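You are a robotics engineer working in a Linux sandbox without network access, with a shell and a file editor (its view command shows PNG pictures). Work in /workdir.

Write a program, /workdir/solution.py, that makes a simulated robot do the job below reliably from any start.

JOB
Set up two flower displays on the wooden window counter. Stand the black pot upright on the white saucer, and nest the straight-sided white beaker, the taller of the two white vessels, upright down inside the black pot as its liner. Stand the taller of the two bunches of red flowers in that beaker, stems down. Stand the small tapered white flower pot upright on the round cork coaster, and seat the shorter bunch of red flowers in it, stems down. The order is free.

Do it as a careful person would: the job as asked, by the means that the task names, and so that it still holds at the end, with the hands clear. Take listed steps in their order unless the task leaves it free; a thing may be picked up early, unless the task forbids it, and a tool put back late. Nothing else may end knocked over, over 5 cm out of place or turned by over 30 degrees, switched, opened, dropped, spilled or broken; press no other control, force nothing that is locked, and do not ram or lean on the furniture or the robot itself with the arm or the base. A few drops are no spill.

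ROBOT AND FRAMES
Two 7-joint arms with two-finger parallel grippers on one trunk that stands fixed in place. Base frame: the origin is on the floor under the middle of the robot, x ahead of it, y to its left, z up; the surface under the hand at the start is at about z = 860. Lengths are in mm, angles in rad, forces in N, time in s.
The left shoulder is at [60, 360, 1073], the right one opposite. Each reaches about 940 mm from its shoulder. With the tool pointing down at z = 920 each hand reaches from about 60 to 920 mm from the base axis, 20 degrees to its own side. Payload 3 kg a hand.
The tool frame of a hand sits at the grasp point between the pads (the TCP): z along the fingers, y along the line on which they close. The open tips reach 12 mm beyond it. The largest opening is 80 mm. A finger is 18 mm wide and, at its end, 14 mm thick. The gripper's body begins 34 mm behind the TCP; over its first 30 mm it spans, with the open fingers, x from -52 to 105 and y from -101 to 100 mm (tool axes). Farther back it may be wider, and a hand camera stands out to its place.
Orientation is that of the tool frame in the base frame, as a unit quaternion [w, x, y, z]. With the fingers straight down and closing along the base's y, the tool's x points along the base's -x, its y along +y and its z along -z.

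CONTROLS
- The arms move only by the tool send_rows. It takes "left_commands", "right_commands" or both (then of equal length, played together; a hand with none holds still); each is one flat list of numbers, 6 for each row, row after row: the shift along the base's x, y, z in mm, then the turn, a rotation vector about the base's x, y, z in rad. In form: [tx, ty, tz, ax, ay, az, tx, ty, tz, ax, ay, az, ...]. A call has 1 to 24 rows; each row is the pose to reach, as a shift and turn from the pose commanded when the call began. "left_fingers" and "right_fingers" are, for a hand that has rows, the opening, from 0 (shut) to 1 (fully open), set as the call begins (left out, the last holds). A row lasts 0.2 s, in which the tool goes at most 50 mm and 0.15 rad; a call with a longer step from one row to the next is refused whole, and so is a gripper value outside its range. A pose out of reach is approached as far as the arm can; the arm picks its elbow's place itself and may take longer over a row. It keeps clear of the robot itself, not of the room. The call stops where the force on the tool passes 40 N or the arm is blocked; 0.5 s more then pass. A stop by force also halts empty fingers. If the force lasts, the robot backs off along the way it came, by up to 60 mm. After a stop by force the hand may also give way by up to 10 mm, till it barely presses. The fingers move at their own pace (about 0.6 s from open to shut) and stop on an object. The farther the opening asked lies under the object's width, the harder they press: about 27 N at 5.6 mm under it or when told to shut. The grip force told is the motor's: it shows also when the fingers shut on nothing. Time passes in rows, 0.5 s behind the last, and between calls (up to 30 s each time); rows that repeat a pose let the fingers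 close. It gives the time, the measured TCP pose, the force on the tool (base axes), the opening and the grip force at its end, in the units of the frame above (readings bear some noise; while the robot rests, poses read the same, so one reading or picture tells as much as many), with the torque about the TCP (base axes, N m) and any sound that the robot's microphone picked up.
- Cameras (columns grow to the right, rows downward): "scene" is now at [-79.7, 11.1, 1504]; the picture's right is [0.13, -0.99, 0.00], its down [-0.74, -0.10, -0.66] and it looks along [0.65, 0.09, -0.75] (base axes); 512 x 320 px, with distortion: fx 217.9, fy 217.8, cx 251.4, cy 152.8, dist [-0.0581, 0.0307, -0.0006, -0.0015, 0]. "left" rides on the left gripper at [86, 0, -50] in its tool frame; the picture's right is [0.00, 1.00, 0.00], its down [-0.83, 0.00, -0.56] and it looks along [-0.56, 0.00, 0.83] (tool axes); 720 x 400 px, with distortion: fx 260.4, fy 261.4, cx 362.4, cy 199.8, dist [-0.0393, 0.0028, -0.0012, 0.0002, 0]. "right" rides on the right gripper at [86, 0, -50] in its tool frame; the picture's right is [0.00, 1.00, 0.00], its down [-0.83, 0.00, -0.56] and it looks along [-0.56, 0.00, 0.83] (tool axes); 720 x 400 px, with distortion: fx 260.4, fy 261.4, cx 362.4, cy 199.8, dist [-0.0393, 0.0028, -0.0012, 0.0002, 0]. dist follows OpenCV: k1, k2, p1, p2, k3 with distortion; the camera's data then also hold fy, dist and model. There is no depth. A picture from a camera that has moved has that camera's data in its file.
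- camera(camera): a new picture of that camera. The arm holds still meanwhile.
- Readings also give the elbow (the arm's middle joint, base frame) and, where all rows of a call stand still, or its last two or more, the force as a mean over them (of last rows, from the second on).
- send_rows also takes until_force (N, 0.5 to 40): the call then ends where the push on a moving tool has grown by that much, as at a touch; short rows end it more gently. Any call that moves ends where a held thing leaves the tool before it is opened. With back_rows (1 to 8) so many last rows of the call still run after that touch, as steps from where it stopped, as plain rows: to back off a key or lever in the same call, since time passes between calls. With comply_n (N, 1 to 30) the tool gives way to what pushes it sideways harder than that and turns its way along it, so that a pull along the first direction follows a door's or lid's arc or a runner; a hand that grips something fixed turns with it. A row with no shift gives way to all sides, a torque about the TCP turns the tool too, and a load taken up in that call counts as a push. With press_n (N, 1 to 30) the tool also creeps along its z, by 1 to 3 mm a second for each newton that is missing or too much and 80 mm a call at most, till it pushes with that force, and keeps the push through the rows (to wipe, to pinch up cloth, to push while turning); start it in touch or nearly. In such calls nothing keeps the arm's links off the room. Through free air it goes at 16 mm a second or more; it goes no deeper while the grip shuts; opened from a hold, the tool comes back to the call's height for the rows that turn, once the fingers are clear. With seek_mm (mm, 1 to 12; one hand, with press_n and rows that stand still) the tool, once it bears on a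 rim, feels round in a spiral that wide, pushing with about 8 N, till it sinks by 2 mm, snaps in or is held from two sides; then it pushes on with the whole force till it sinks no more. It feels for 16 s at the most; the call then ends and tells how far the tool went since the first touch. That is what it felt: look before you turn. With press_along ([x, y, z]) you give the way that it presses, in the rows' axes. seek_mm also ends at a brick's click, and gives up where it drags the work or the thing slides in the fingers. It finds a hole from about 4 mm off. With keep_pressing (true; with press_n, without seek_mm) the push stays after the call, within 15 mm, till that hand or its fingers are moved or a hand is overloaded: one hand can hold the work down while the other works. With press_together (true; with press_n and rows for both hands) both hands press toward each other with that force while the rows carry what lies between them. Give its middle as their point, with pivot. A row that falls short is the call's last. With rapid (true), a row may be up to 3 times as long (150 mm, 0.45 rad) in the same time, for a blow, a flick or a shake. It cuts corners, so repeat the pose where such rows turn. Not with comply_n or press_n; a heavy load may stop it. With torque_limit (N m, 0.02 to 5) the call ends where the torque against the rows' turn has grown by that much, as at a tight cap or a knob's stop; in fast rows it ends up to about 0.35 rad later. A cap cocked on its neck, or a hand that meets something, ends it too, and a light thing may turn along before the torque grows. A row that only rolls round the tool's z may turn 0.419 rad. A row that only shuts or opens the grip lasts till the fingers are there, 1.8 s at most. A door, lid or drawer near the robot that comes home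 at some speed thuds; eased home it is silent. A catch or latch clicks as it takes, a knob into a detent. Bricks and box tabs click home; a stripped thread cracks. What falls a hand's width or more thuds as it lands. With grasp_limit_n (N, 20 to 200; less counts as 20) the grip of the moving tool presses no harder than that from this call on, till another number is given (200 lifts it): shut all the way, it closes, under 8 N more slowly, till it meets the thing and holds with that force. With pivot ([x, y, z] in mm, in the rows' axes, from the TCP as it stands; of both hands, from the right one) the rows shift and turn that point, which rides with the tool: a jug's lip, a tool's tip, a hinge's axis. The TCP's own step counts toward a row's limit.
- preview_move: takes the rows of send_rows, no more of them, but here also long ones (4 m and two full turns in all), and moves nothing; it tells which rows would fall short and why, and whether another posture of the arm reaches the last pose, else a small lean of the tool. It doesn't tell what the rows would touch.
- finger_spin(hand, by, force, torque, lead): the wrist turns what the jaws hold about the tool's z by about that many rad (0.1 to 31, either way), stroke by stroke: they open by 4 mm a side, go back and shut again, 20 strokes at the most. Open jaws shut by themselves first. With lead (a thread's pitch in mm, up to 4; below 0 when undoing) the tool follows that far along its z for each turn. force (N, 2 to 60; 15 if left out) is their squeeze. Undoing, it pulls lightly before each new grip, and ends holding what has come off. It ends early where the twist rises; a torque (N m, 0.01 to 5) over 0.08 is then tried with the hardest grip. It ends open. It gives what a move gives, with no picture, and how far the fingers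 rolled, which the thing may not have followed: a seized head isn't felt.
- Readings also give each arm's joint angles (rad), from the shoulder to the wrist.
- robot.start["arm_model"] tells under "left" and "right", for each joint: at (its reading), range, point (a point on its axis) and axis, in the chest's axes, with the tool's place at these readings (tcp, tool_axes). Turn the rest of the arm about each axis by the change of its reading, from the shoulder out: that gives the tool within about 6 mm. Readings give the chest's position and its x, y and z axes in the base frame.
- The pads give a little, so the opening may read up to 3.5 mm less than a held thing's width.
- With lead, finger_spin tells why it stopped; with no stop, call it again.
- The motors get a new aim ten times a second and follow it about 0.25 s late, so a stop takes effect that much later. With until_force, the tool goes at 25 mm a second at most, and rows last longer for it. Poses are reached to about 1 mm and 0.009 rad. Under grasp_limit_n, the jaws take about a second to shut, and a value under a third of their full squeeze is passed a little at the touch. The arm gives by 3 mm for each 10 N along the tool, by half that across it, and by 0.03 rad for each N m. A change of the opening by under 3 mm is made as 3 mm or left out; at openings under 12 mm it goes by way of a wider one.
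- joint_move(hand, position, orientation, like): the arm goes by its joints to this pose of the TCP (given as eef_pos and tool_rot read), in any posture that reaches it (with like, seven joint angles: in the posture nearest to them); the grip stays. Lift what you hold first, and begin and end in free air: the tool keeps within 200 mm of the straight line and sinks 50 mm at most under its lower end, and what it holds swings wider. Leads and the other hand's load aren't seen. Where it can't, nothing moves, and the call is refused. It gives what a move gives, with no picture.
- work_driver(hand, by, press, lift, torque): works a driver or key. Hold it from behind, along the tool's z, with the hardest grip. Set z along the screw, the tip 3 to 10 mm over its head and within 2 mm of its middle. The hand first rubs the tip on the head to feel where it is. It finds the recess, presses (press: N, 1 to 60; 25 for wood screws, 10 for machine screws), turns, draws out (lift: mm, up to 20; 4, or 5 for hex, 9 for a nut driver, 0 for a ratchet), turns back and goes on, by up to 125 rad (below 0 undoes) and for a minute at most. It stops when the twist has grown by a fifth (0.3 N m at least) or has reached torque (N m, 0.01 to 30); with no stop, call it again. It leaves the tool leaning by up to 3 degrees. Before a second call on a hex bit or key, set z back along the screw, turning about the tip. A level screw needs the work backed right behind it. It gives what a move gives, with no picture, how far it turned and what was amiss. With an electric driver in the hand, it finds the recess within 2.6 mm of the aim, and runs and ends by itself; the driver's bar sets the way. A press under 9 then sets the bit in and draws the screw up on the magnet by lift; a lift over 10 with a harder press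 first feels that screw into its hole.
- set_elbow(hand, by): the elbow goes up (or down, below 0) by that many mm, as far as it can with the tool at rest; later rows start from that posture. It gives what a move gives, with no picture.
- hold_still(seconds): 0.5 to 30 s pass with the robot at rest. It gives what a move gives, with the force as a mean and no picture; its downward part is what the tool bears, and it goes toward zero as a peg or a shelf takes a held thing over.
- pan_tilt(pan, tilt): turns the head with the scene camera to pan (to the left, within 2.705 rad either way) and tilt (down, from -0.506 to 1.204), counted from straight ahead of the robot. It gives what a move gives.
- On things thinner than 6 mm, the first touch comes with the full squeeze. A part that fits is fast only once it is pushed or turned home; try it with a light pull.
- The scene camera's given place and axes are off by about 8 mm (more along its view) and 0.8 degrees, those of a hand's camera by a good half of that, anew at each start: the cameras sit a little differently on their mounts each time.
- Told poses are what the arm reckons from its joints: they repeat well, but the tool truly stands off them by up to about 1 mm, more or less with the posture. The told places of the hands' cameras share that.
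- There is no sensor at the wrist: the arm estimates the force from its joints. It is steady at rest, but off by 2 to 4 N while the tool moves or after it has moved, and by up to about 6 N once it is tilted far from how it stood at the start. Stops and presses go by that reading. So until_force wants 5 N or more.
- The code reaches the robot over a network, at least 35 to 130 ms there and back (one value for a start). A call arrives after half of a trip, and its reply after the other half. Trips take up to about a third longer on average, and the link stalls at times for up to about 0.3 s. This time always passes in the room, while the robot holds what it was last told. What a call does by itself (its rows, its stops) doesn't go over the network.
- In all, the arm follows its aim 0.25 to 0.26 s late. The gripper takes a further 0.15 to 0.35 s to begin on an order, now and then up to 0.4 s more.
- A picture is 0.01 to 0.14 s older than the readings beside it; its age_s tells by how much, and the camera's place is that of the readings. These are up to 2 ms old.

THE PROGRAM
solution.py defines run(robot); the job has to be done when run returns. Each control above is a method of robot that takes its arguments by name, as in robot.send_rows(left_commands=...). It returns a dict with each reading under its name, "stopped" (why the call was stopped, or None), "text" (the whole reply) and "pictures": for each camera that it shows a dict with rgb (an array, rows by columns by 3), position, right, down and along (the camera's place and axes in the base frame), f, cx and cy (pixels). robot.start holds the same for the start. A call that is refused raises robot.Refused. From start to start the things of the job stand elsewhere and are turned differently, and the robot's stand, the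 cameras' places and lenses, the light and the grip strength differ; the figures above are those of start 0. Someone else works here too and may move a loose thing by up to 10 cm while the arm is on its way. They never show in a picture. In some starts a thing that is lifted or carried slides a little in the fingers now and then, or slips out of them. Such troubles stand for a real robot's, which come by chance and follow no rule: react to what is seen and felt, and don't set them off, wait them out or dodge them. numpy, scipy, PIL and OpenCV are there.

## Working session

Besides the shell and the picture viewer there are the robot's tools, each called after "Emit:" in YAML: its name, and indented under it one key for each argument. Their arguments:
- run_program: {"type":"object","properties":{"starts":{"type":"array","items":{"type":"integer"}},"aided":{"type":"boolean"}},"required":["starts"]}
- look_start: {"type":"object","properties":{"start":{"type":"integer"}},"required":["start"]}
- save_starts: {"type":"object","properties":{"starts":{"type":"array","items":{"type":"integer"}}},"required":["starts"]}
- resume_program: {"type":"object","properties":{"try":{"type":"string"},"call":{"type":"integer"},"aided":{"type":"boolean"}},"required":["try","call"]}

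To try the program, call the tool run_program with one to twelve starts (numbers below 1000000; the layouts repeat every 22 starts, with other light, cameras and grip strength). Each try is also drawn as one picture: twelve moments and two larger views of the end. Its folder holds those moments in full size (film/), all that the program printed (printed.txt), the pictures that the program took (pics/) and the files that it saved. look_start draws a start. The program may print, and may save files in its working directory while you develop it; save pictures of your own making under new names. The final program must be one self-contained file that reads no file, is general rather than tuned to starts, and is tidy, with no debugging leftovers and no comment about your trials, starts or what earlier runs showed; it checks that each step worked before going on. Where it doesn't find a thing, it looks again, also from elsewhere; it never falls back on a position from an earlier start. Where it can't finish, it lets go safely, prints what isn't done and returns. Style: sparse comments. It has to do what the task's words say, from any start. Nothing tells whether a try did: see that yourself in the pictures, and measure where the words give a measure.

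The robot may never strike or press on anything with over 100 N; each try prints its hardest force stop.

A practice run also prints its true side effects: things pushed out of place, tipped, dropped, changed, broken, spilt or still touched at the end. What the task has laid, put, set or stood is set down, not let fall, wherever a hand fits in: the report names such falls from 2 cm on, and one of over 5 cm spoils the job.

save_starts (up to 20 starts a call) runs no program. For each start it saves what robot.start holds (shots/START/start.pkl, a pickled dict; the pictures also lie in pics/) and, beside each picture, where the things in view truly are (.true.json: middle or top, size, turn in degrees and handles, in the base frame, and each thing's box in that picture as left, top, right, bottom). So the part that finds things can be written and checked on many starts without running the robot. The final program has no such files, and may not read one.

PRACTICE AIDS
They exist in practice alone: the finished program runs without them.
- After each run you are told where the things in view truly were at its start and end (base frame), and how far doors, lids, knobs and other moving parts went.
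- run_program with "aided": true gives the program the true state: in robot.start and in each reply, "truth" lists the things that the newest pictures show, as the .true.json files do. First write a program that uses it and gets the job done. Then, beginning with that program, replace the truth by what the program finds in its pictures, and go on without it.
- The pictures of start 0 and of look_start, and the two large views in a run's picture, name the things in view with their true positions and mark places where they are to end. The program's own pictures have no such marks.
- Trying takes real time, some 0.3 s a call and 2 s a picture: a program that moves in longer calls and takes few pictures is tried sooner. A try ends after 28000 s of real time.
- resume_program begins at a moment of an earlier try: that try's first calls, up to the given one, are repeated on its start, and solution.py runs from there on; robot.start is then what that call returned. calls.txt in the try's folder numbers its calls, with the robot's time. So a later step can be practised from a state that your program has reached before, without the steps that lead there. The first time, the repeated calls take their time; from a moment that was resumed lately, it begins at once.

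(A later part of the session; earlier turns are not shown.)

Emit:
run_program:
  starts: [1012,1013,1014,1015,1016,1017,1018,1019,1020,1021,1022,1023]

```text
start 1012: the program ran to its end; ended at 267 s after 191 calls; force stops 0; side effects: none; picture: runs/034_start1012/film.png
truly, at the start (base frame, mm): flower pot middle [352.0, 159.0, 903.0], turned 95.0 degrees; saucer middle [591.0, 107.0, 870.0], turned 174.0 degrees; beaker middle [486.0, 244.0, 895.0], turned 43.0 degrees; flowers yellow pot top [352.0, 159.0, 865.0], turned 95.0 degrees; bunch of flowers middle [771.0, -39.0, 945.0], turned -83.0 degrees; shelf cup top [486.0, 244.0, 864.0], turned 43.0 degrees; flower pot middle [565.0, -200.0, 888.0], turned -159.0 degrees; coaster middle [391.0, -186.0, 863.0], turned 170.0 degrees; bunch of flowers middle [781.0, 252.0, 910.0], turned 145.0 degrees; flowers red pot top [565.0, -200.0, 865.0], turned -159.0 degrees
truly, at the end (base frame, mm): flower pot middle [591.0, 107.0, 909.0], turned 141.0 degrees; saucer middle [591.0, 107.0, 870.0], turned 174.0 degrees; beaker middle [589.0, 106.0, 906.0], turned 21.0 degrees; flowers yellow pot top [591.0, 107.0, 871.0], turned 141.0 degrees; bunch of flowers middle [588.0, 103.0, 960.0], turned -77.0 degrees; shelf cup top [589.0, 106.0, 875.0], turned 21.0 degrees; flower pot middle [391.0, -186.0, 894.0], turned -160.0 degrees; coaster middle [391.0, -186.0, 863.0], turned 170.0 degrees; bunch of flowers middle [391.0, -187.0, 920.0], turned 95.0 degrees; flowers red pot top [391.0, -186.0, 871.0], turned -160.0 degrees
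Both flower displays are set up.

start 1013: the program ran to its end; ended at 319 s after 218 calls; force stops 0; side effects: none; picture: runs/034_start1013/film.png
truly, at the start (base frame, mm): flower pot middle [373.0, -160.0, 903.0], turned 78.0 degrees; saucer middle [626.0, -188.0, 870.0], turned 174.0 degrees; beaker middle [500.0, 95.0, 895.0], turned 21.0 degrees; bunch of flowers middle [935.0, -366.0, 945.0], turned 50.0 degrees; shelf cup top [500.0, 95.0, 864.0], turned 21.0 degrees; flower pot middle [485.0, -398.0, 888.0], turned -12.0 degrees; coaster middle [320.0, -17.0, 863.0], turned -41.0 degrees; bunch of flowers middle [916.0, -134.0, 910.0], turned -62.0 degrees; flowers red pot top [485.0, -398.0, 865.0], turned -12.0 degrees
truly, at the end (base frame, mm): flower pot middle [627.0, -186.0, 909.0], turned 37.0 degrees; saucer middle [626.0, -188.0, 870.0], turned 174.0 degrees; beaker middle [628.0, -187.0, 906.0], turned -7.0 degrees; flowers yellow pot top [627.0, -186.0, 871.0], turned 37.0 degrees; bunch of flowers middle [629.0, -191.0, 960.0], turned 125.0 degrees; flower pot middle [320.0, -16.0, 894.0], turned 44.0 degrees; coaster middle [320.0, -17.0, 863.0], turned -41.0 degrees; bunch of flowers middle [319.0, -16.0, 920.0], turned -111.0 degrees; flowers red pot top [320.0, -16.0, 871.0], turned 44.0 degrees
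Looking again: things have moved
Both flower displays are set up.

start 1014: the program ran to its end; ended at 327 s after 223 calls; force stops 0; side effects: none; picture: runs/034_start1014/film.png
truly, at the start (base frame, mm): flower pot middle [400.0, -119.0, 903.0], turned 0.0 degrees; saucer middle [798.0, -228.0, 870.0], turned 62.0 degrees; beaker middle [583.0, -173.0, 895.0], turned 136.0 degrees; flowers yellow pot top [400.0, -119.0, 865.0], turned 0.0 degrees; bunch of flowers middle [995.0, -345.0, 945.0], turned -150.0 degrees; shelf cup top [583.0, -173.0, 864.0], turned 136.0 degrees; flower pot middle [794.0, -378.0, 888.0], turned 107.0 degrees; coaster middle [486.0, -307.0, 863.0], turned 2.0 degrees; bunch of flowers middle [810.0, 18.0, 910.0], turned 1.0 degrees; flowers red pot top [794.0, -378.0, 865.0], turned 107.0 degrees
truly, at the end (base frame, mm): flower pot middle [801.0, -229.0, 909.0], turned -56.0 degrees; saucer middle [798.0, -228.0, 870.0], turned 62.0 degrees; beaker middle [800.0, -228.0, 906.0], turned 131.0 degrees; flowers yellow pot top [802.0, -229.0, 871.0], turned -56.0 degrees; bunch of flowers middle [803.0, -224.0, 962.0], turned -109.0 degrees; shelf cup top [800.0, -228.0, 875.0], turned 131.0 degrees; flower pot middle [486.0, -309.0, 894.0], turned 135.0 degrees; coaster middle [486.0, -307.0, 863.0], turned 2.0 degrees; bunch of flowers middle [487.0, -309.0, 920.0], turned -44.0 degrees; flowers red pot top [486.0, -309.0, 871.0], turned 135.0 degrees
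Looking again: the small pot isn't in the hand
Both flower displays are set up.

start 1015: the program ran to its end; ended at 283 s after 205 calls; force stops 0; side effects: none; picture: runs/034_start1015/film.png
truly, at the start (base frame, mm): flower pot middle [428.0, 6.0, 903.0], turned 107.0 degrees; saucer middle [705.0, -153.0, 870.0], turned -11.0 degrees; beaker middle [669.0, -2.0, 895.0], turned 0.0 degrees; flowers yellow pot top [428.0, 6.0, 865.0], turned 107.0 degrees; bunch of flowers middle [874.0, -188.0, 945.0], turned 67.0 degrees; shelf cup top [669.0, -2.0, 864.0], turned 0.0 degrees; flower pot middle [700.0, -351.0, 888.0], turned -90.0 degrees; coaster middle [342.0, -184.0, 863.0], turned 84.0 degrees; bunch of flowers middle [928.0, 53.0, 910.0], turned 167.0 degrees; flowers red pot top [700.0, -351.0, 865.0], turned -90.0 degrees
truly, at the end (base frame, mm): flower pot middle [706.0, -152.0, 909.0], turned 72.0 degrees; saucer middle [705.0, -153.0, 870.0], turned -11.0 degrees; beaker middle [706.0, -152.0, 906.0], turned -31.0 degrees; bunch of flowers middle [709.0, -142.0, 962.0], turned 98.0 degrees; flower pot middle [343.0, -184.0, 894.0], turned -74.0 degrees; coaster middle [342.0, -184.0, 863.0], turned 84.0 degrees; bunch of flowers middle [343.0, -182.0, 920.0], turned 97.0 degrees; flowers red pot top [343.0, -184.0, 871.0], turned -74.0 degrees
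Both flower displays are set up.

start 1016: the program ran to its end; ended at 288 s after 202 calls; force stops 0; side effects: none; picture: runs/034_start1016/film.png
truly, at the start (base frame, mm): flower pot middle [386.0, 84.0, 903.0], turned -131.0 degrees; saucer middle [672.0, -251.0, 870.0], turned -138.0 degrees; beaker middle [524.0, 25.0, 895.0], turned -129.0 degrees; bunch of flowers middle [886.0, -318.0, 945.0], turned 174.0 degrees; shelf cup top [524.0, 25.0, 864.0], turned -129.0 degrees; flower pot middle [483.0, -334.0, 888.0], turned -51.0 degrees; coaster middle [319.0, -142.0, 863.0], turned 49.0 degrees; bunch of flowers middle [891.0, -131.0, 910.0], turned 163.0 degrees; flowers red pot top [483.0, -334.0, 865.0], turned -51.0 degrees
truly, at the end (base frame, mm): flower pot middle [675.0, -251.0, 909.0], turned -175.0 degrees; saucer middle [672.0, -251.0, 870.0], turned -138.0 degrees; beaker middle [674.0, -251.0, 906.0], turned -158.0 degrees; bunch of flowers middle [679.0, -244.0, 962.0], turned 180.0 degrees; flower pot middle [319.0, -142.0, 894.0], turned -35.0 degrees; coaster middle [319.0, -142.0, 863.0], turned 49.0 degrees; bunch of flowers middle [320.0, -143.0, 920.0], turned 82.0 degrees; flowers red pot top [319.0, -142.0, 871.0], turned -35.0 degrees
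Both flower displays are set up.

start 1017: the program ran to its end; ended at 387 s after 262 calls; force stops 0; side effects: none; picture: runs/034_start1017/film.png
truly, at the start (base frame, mm): flower pot middle [349.0, 220.0, 903.0], turned -106.0 degrees; saucer middle [576.0, 123.0, 870.0], turned -111.0 degrees; beaker middle [681.0, 267.0, 895.0], turned -98.0 degrees; bunch of flowers middle [916.0, -210.0, 945.0], turned -8.0 degrees; shelf cup top [681.0, 267.0, 864.0], turned -98.0 degrees; flower pot middle [521.0, -47.0, 888.0], turned -172.0 degrees; coaster middle [351.0, -175.0, 863.0], turned 2.0 degrees; bunch of flowers middle [764.0, -42.0, 910.0], turned 0.0 degrees; flowers red pot top [521.0, -47.0, 865.0], turned -172.0 degrees
truly, at the end (base frame, mm): flower pot middle [579.0, 123.0, 909.0], turned -131.0 degrees; saucer middle [576.0, 123.0, 870.0], turned -111.0 degrees; beaker middle [579.0, 122.0, 906.0], turned -113.0 degrees; flowers yellow pot top [579.0, 123.0, 871.0], turned -131.0 degrees; bunch of flowers middle [584.0, 120.0, 960.0], turned 75.0 degrees; shelf cup top [579.0, 122.0, 875.0], turned -113.0 degrees; flower pot middle [351.0, -174.0, 894.0], turned 162.0 degrees; coaster middle [351.0, -175.0, 863.0], turned 2.0 degrees; bunch of flowers middle [351.0, -174.0, 920.0], turned -45.0 degrees; flowers red pot top [351.0, -174.0, 871.0], turned 162.0 degrees
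Looking again: the small pot isn't held firmly
Looking again: the small pot isn't held firmly
Both flower displays are set up.

start 1018: the program ran to its end; ended at 282 s after 200 calls; force stops 0; side effects: none; picture: runs/034_start1018/film.png
truly, at the start (base frame, mm): flower pot middle [592.0, -7.0, 903.0], turned 115.0 degrees; saucer middle [764.0, -158.0, 870.0], turned 77.0 degrees; beaker middle [609.0, 193.0, 895.0], turned -69.0 degrees; flowers yellow pot top [592.0, -7.0, 865.0], turned 115.0 degrees; bunch of flowers middle [936.0, -245.0, 945.0], turned -121.0 degrees; shelf cup top [609.0, 193.0, 864.0], turned -69.0 degrees; flower pot middle [700.0, -388.0, 888.0], turned -90.0 degrees; coaster middle [415.0, -199.0, 863.0], turned 62.0 degrees; bunch of flowers middle [913.0, 166.0, 910.0], turned 145.0 degrees; flowers red pot top [700.0, -388.0, 865.0], turned -90.0 degrees
truly, at the end (base frame, mm): flower pot middle [766.0, -159.0, 909.0], turned 91.0 degrees; saucer middle [764.0, -158.0, 870.0], turned 77.0 degrees; beaker middle [766.0, -160.0, 906.0], turned -98.0 degrees; bunch of flowers middle [765.0, -157.0, 962.0], turned -72.0 degrees; flower pot middle [416.0, -199.0, 894.0], turned -60.0 degrees; coaster middle [415.0, -199.0, 863.0], turned 62.0 degrees; bunch of flowers middle [416.0, -201.0, 920.0], turned 94.0 degrees; flowers red pot top [416.0, -199.0, 871.0], turned -60.0 degrees
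Both flower displays are set up.

start 1019: the program ran to its end; ended at 356 s after 242 calls; force stops 0; side effects: none; picture: runs/034_start1019/film.png
truly, at the start (base frame, mm): flower pot middle [703.0, 132.0, 903.0], turned -138.0 degrees; saucer middle [636.0, -151.0, 870.0], turned 87.0 degrees; beaker middle [545.0, 259.0, 895.0], turned -34.0 degrees; bunch of flowers middle [809.0, -211.0, 945.0], turned 111.0 degrees; shelf cup top [545.0, 259.0, 864.0], turned -34.0 degrees; flower pot middle [514.0, -154.0, 888.0], turned 75.0 degrees; coaster middle [344.0, -7.0, 863.0], turned -14.0 degrees; bunch of flowers middle [926.0, 171.0, 910.0], turned -23.0 degrees; flowers red pot top [514.0, -154.0, 865.0], turned 75.0 degrees
truly, at the end (base frame, mm): flower pot middle [637.0, -152.0, 909.0], turned -154.0 degrees; saucer middle [636.0, -151.0, 870.0], turned 87.0 degrees; beaker middle [636.0, -153.0, 906.0], turned -67.0 degrees; bunch of flowers middle [634.0, -150.0, 960.0], turned 172.0 degrees; flower pot middle [345.0, -7.0, 894.0], turned 45.0 degrees; coaster middle [344.0, -7.0, 863.0], turned -14.0 degrees; bunch of flowers middle [344.0, -8.0, 920.0], turned -54.0 degrees; flowers red pot top [345.0, -7.0, 871.0], turned 45.0 degrees
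Both flower displays are set up.

start 1020: the program ran to its end; ended at 334 s after 232 calls; force stops 0; side effects: none; picture: runs/034_start1020/film.png
truly, at the start (base frame, mm): flower pot middle [291.0, 153.0, 903.0], turned 124.0 degrees; saucer middle [662.0, 110.0, 870.0], turned 58.0 degrees; beaker middle [382.0, 240.0, 895.0], turned -37.0 degrees; bunch of flowers middle [971.0, 173.0, 945.0], turned 116.0 degrees; shelf cup top [382.0, 240.0, 864.0], turned -37.0 degrees; flower pot middle [899.0, 41.0, 888.0], turned 48.0 degrees; coaster middle [591.0, -126.0, 863.0], turned -30.0 degrees; bunch of flowers middle [840.0, 439.0, 910.0], turned -150.0 degrees; flowers red pot top [899.0, 41.0, 865.0], turned 48.0 degrees
truly, at the end (base frame, mm): flower pot middle [663.0, 111.0, 909.0], turned 86.0 degrees; saucer middle [662.0, 110.0, 870.0], turned 58.0 degrees; beaker middle [663.0, 110.0, 906.0], turned -68.0 degrees; flowers yellow pot top [663.0, 111.0, 871.0], turned 86.0 degrees; bunch of flowers middle [660.0, 101.0, 962.0], turned 39.0 degrees; shelf cup top [663.0, 110.0, 875.0], turned -68.0 degrees; flower pot middle [591.0, -125.0, 894.0], turned 12.0 degrees; coaster middle [591.0, -126.0, 863.0], turned -30.0 degrees; bunch of flowers middle [591.0, -125.0, 920.0], turned 156.0 degrees; flowers red pot top [591.0, -125.0, 871.0], turned 12.0 degrees
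Looking again: things have moved
Both flower displays are set up.

start 1021: the program ran to its end; ended at 287 s after 209 calls; force stops 0; side effects: none; picture: runs/034_start1021/film.png
truly, at the start (base frame, mm): flower pot middle [472.0, -73.0, 903.0], turned -176.0 degrees; saucer middle [615.0, -224.0, 870.0], turned 4.0 degrees; beaker middle [629.0, 143.0, 895.0], turned -97.0 degrees; flowers yellow pot top [472.0, -73.0, 865.0], turned -176.0 degrees; bunch of flowers middle [867.0, -198.0, 945.0], turned -157.0 degrees; shelf cup top [629.0, 143.0, 864.0], turned -97.0 degrees; flower pot middle [700.0, -390.0, 888.0], turned -90.0 degrees; coaster middle [388.0, -235.0, 863.0], turned -115.0 degrees; bunch of flowers middle [850.0, 122.0, 910.0], turned -44.0 degrees; flowers red pot top [700.0, -390.0, 865.0], turned -90.0 degrees
truly, at the end (base frame, mm): flower pot middle [616.0, -225.0, 909.0], turned 149.0 degrees; saucer middle [615.0, -224.0, 870.0], turned 4.0 degrees; beaker middle [616.0, -225.0, 906.0], turned -128.0 degrees; flowers yellow pot top [616.0, -225.0, 871.0], turned 149.0 degrees; bunch of flowers middle [618.0, -225.0, 960.0], turned 155.0 degrees; shelf cup top [616.0, -225.0, 875.0], turned -128.0 degrees; flower pot middle [389.0, -235.0, 894.0], turned -60.0 degrees; coaster middle [388.0, -235.0, 863.0], turned -115.0 degrees; bunch of flowers middle [388.0, -235.0, 920.0], turned -95.0 degrees; flowers red pot top [389.0, -235.0, 871.0], turned -60.0 degrees
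Both flower displays are set up.

start 1022: the program ran to its end; ended at 286 s after 208 calls; force stops 0; side effects: none; picture: runs/034_start1022/film.png
truly, at the start (base frame, mm): flower pot middle [579.0, 231.0, 903.0], turned -52.0 degrees; saucer middle [546.0, -79.0, 870.0], turned -40.0 degrees; beaker middle [542.0, 111.0, 895.0], turned 17.0 degrees; flowers yellow pot top [579.0, 231.0, 865.0], turned -52.0 degrees; bunch of flowers middle [738.0, -178.0, 945.0], turned -21.0 degrees; shelf cup top [542.0, 111.0, 864.0], turned 17.0 degrees; flower pot middle [499.0, -236.0, 888.0], turned -75.0 degrees; coaster middle [410.0, 118.0, 863.0], turned 40.0 degrees; bunch of flowers middle [937.0, 96.0, 910.0], turned 130.0 degrees; flowers red pot top [499.0, -236.0, 865.0], turned -75.0 degrees
truly, at the end (base frame, mm): flower pot middle [548.0, -79.0, 909.0], turned -66.0 degrees; saucer middle [546.0, -79.0, 870.0], turned -40.0 degrees; beaker middle [549.0, -80.0, 906.0], turned 3.0 degrees; bunch of flowers middle [547.0, -88.0, 962.0], turned -69.0 degrees; flower pot middle [410.0, 118.0, 894.0], turned -45.0 degrees; coaster middle [410.0, 118.0, 863.0], turned 40.0 degrees; bunch of flowers middle [411.0, 120.0, 920.0], turned 1.0 degrees; flowers red pot top [410.0, 118.0, 871.0], turned -45.0 degrees
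Both flower displays are set up.

start 1023: the program ran to its end; ended at 286 s after 208 calls; force stops 0; side effects: none; picture: runs/034_start1023/film.png
truly, at the start (base frame, mm): flower pot middle [445.0, -146.0, 903.0], turned 82.0 degrees; saucer middle [611.0, -16.0, 870.0], turned -99.0 degrees; beaker middle [743.0, 201.0, 895.0], turned 79.0 degrees; flowers yellow pot top [445.0, -146.0, 865.0], turned 82.0 degrees; bunch of flowers middle [868.0, -200.0, 945.0], turned -100.0 degrees; shelf cup top [743.0, 201.0, 864.0], turned 79.0 degrees; flower pot middle [559.0, -226.0, 888.0], turned -136.0 degrees; coaster middle [356.0, 86.0, 863.0], turned 9.0 degrees; bunch of flowers middle [813.0, 57.0, 910.0], turned 78.0 degrees; flowers red pot top [559.0, -226.0, 865.0], turned -136.0 degrees
truly, at the end (base frame, mm): flower pot middle [614.0, -14.0, 909.0], turned 87.0 degrees; saucer middle [611.0, -16.0, 870.0], turned -99.0 degrees; beaker middle [614.0, -14.0, 906.0], turned 65.0 degrees; bunch of flowers middle [612.0, -9.0, 962.0], turned -25.0 degrees; shelf cup top [614.0, -14.0, 875.0], turned 65.0 degrees; flower pot middle [354.0, 85.0, 894.0], turned -113.0 degrees; coaster middle [356.0, 86.0, 863.0], turned 9.0 degrees; bunch of flowers middle [353.0, 84.0, 920.0], turned 15.0 degrees; flowers red pot top [354.0, 85.0, 871.0], turned -113.0 degrees
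Both flower displays are set up.
```

View /workdir/runs/034_start1017/film.png

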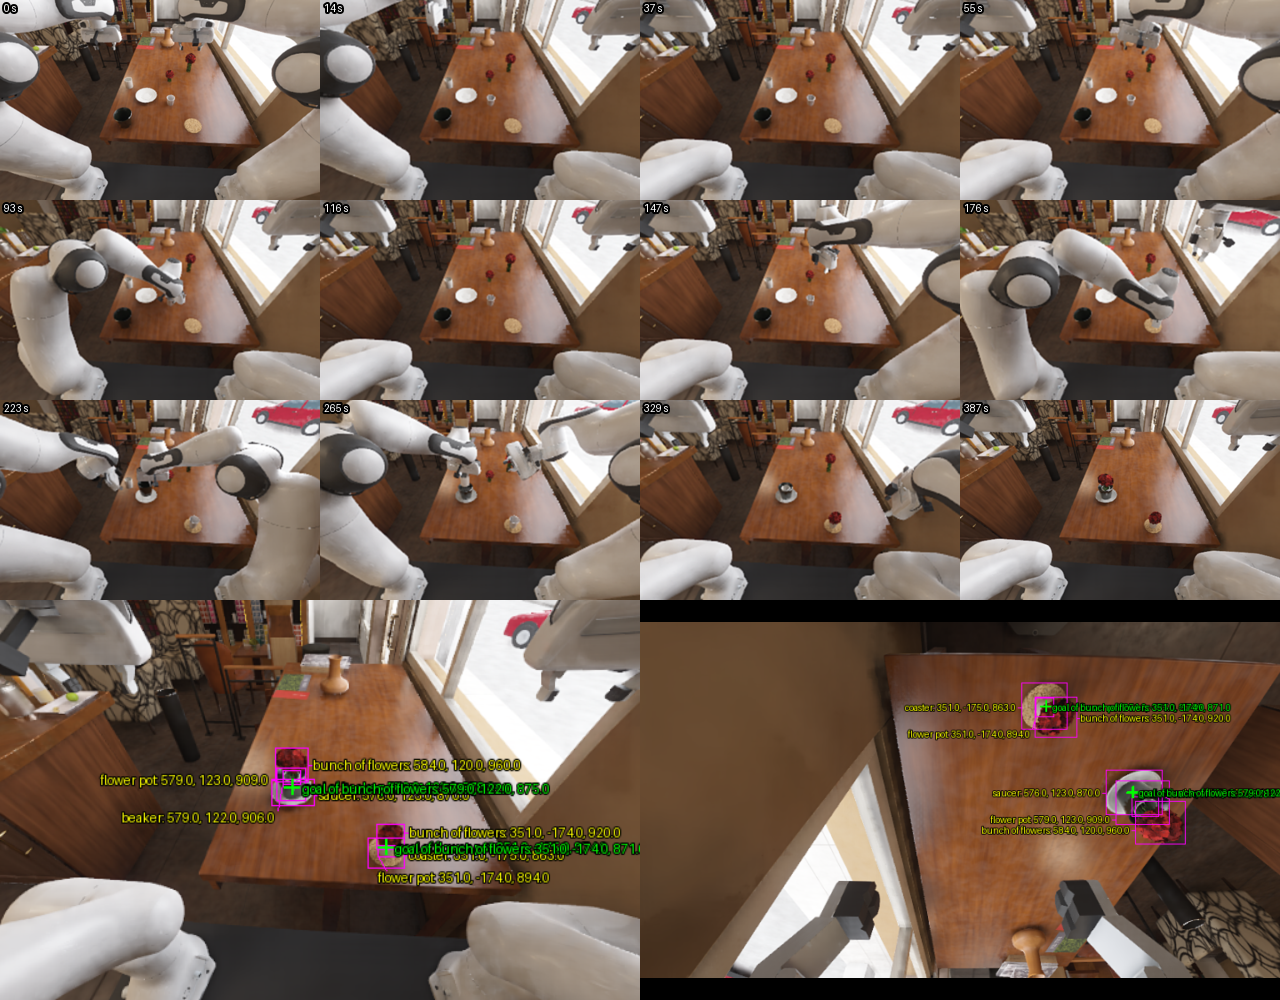

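```bash
cd /workdir && cp solution.py dev/solution_034.py && rm -rf dev/src_v034 && cp -r dev/src dev/src_v034 && ls runs/034_start1017 runs/034_start1017/pics | head -120; cut -c1-170 runs/034_start1017/calls.txt | sed -n 90,200p
```

```text
runs/034_start1017:
calls.txt
film
film.png
pics
printed.txt
solution.py

runs/034_start1017/pics:
000_left.json
000_left.png
000_right.json
000_right.png
000_scene.json
000_scene.png
001_scene.json
001_scene.png
002_left.json
002_left.png
003_right.json
003_right.png
008_scene.json
008_scene.png
013_left.json
013_left.png
017_left.json
017_left.png
022_left.json
022_left.png
027_left.json
027_left.png
036_right.json
036_right.png
039_right.json
039_right.png
043_right.json
043_right.png
049_right.json
049_right.png
058_left.json
058_left.png
060_left.json
060_left.png
063_left.json
063_left.png
066_left.json
066_left.png
075_right.json
075_right.png
080_right.json
080_right.png
081_scene.json
081_scene.png
088_left.json
088_left.png
091_left.json
091_left.png
093_left.json
093_left.png
097_left.json
097_left.png
105_right.json
105_right.png
110_right.json
110_right.png
111_scene.json
111_scene.png
119_left.json
119_left.png
121_left.json
121_left.png
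124_left.json
124_left.png
127_left.json
127_left.png
134_left.json
134_left.png
135_right.json
135_right.png
137_left.json
137_left.png
138_right.json
138_right.png
145_left.json
145_left.png
146_right.json
146_right.png
155_right.json
155_right.png
157_right.json
157_right.png
160_right.json
160_right.png
163_right.json
163_right.png
169_right.json
169_right.png
170_left.json
170_left.png
172_right.json
172_right.png
173_left.json
173_left.png
180_right.json
180_right.png
181_left.json
181_left.png
188_left.json
188_left.png
190_left.json
190_left.png
193_left.json
193_left.png
196_left.json
196_left.png
205_left.json
205_left.png
206_right.json
206_right.png
208_left.json
90 148.7 s camera
91 148.8 s camera
92 152.9 s joint_move
93 154.7 s joint_move
94 156.6 s joint_move
95 157.4 s send_rows
96 159.2 s joint_move
97 161.1 s joint_move
98 161.1 s camera
99 162.2 s send_rows
100 162.2 s camera
101 166.8 s send_rows
102 166.9 s camera
103 168.6 s send_rows
104 170.3 s send_rows
105 170.4 s camera
106 172.3 s joint_move
107 174.3 s joint_move
108 175.9 s joint_move
109 177.6 s joint_move
110 179.3 s joint_move
111 179.3 s camera
112 179.4 s camera
113 181.1 s send_rows
114 181.1 s camera
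115 181.2 s camera
116 182.1 s send_rows
117 184.3 s send_rows
118 187.4 s send_rows
119 188.6 s send_rows
120 192.3 s send_rows
121 192.4 s camera
122 192.5 s camera
123 196.1 s joint_move
124 198.5 s joint_move
125 199.9 s send_rows
126 201.6 s joint_move
127 203.4 s joint_move
128 205.1 s joint_move
129 206.8 s joint_move
130 206.9 s camera
131 207.7 s send_rows
132 207.8 s camera
133 211.8 s send_rows
134 211.9 s camera
135 213.3 s send_rows
136 215.1 s send_rows
137 215.2 s camera
138 217.2 s joint_move
139 218.9 s joint_move
140 221.6 s joint_move
141 223.4 s joint_move
142 223.4 s camera
143 223.5 s camera
144 224.6 s send_rows
145 224.7 s camera
146 224.7 s camera
147 225.7 s send_rows
148 228.0 s send_rows
149 230.8 s send_rows
150 232.0 s send_rows
151 235.2 s send_rows
152 235.2 s camera
153 235.3 s camera
154 238.0 s joint_move
155 239.9 s joint_move
156 241.2 s send_rows
157 242.8 s joint_move
158 244.3 s joint_move
159 245.8 s joint_move
160 245.8 s camera
161 246.7 s send_rows
162 246.8 s camera
163 250.8 s send_rows
164 250.8 s camera
165 256.4 s send_rows
166 258.2 s send_rows
167 258.3 s camera
168 259.2 s joint_move
169 260.4 s joint_move
170 261.3 s joint_move
171 263.0 s joint_move
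172 264.6 s joint_move
173 266.2 s joint_move
174 267.8 s send_rows
175 267.9 s camera
176 267.9 s camera
177 268.9 s send_rows
178 268.9 s camera
179 269.0 s camera
180 269.9 s send_rows
181 275.3 s send_rows
182 276.9 s send_rows
183 279.7 s send_rows
184 280.7 s send_rows
185 283.9 s send_rows
186 283.9 s camera
187 284.0 s camera
188 286.2 s joint_move
189 287.8 s joint_move
190 289.5 s joint_move
191 291.3 s send_rows
192 292.8 s joint_move
193 294.3 s joint_move
194 294.4 s camera
195 295.2 s send_rows
196 295.3 s camera
197 299.5 s send_rows
198 299.6 s camera
199 301.3 s send_rows
200 303.1 s send_rows
```

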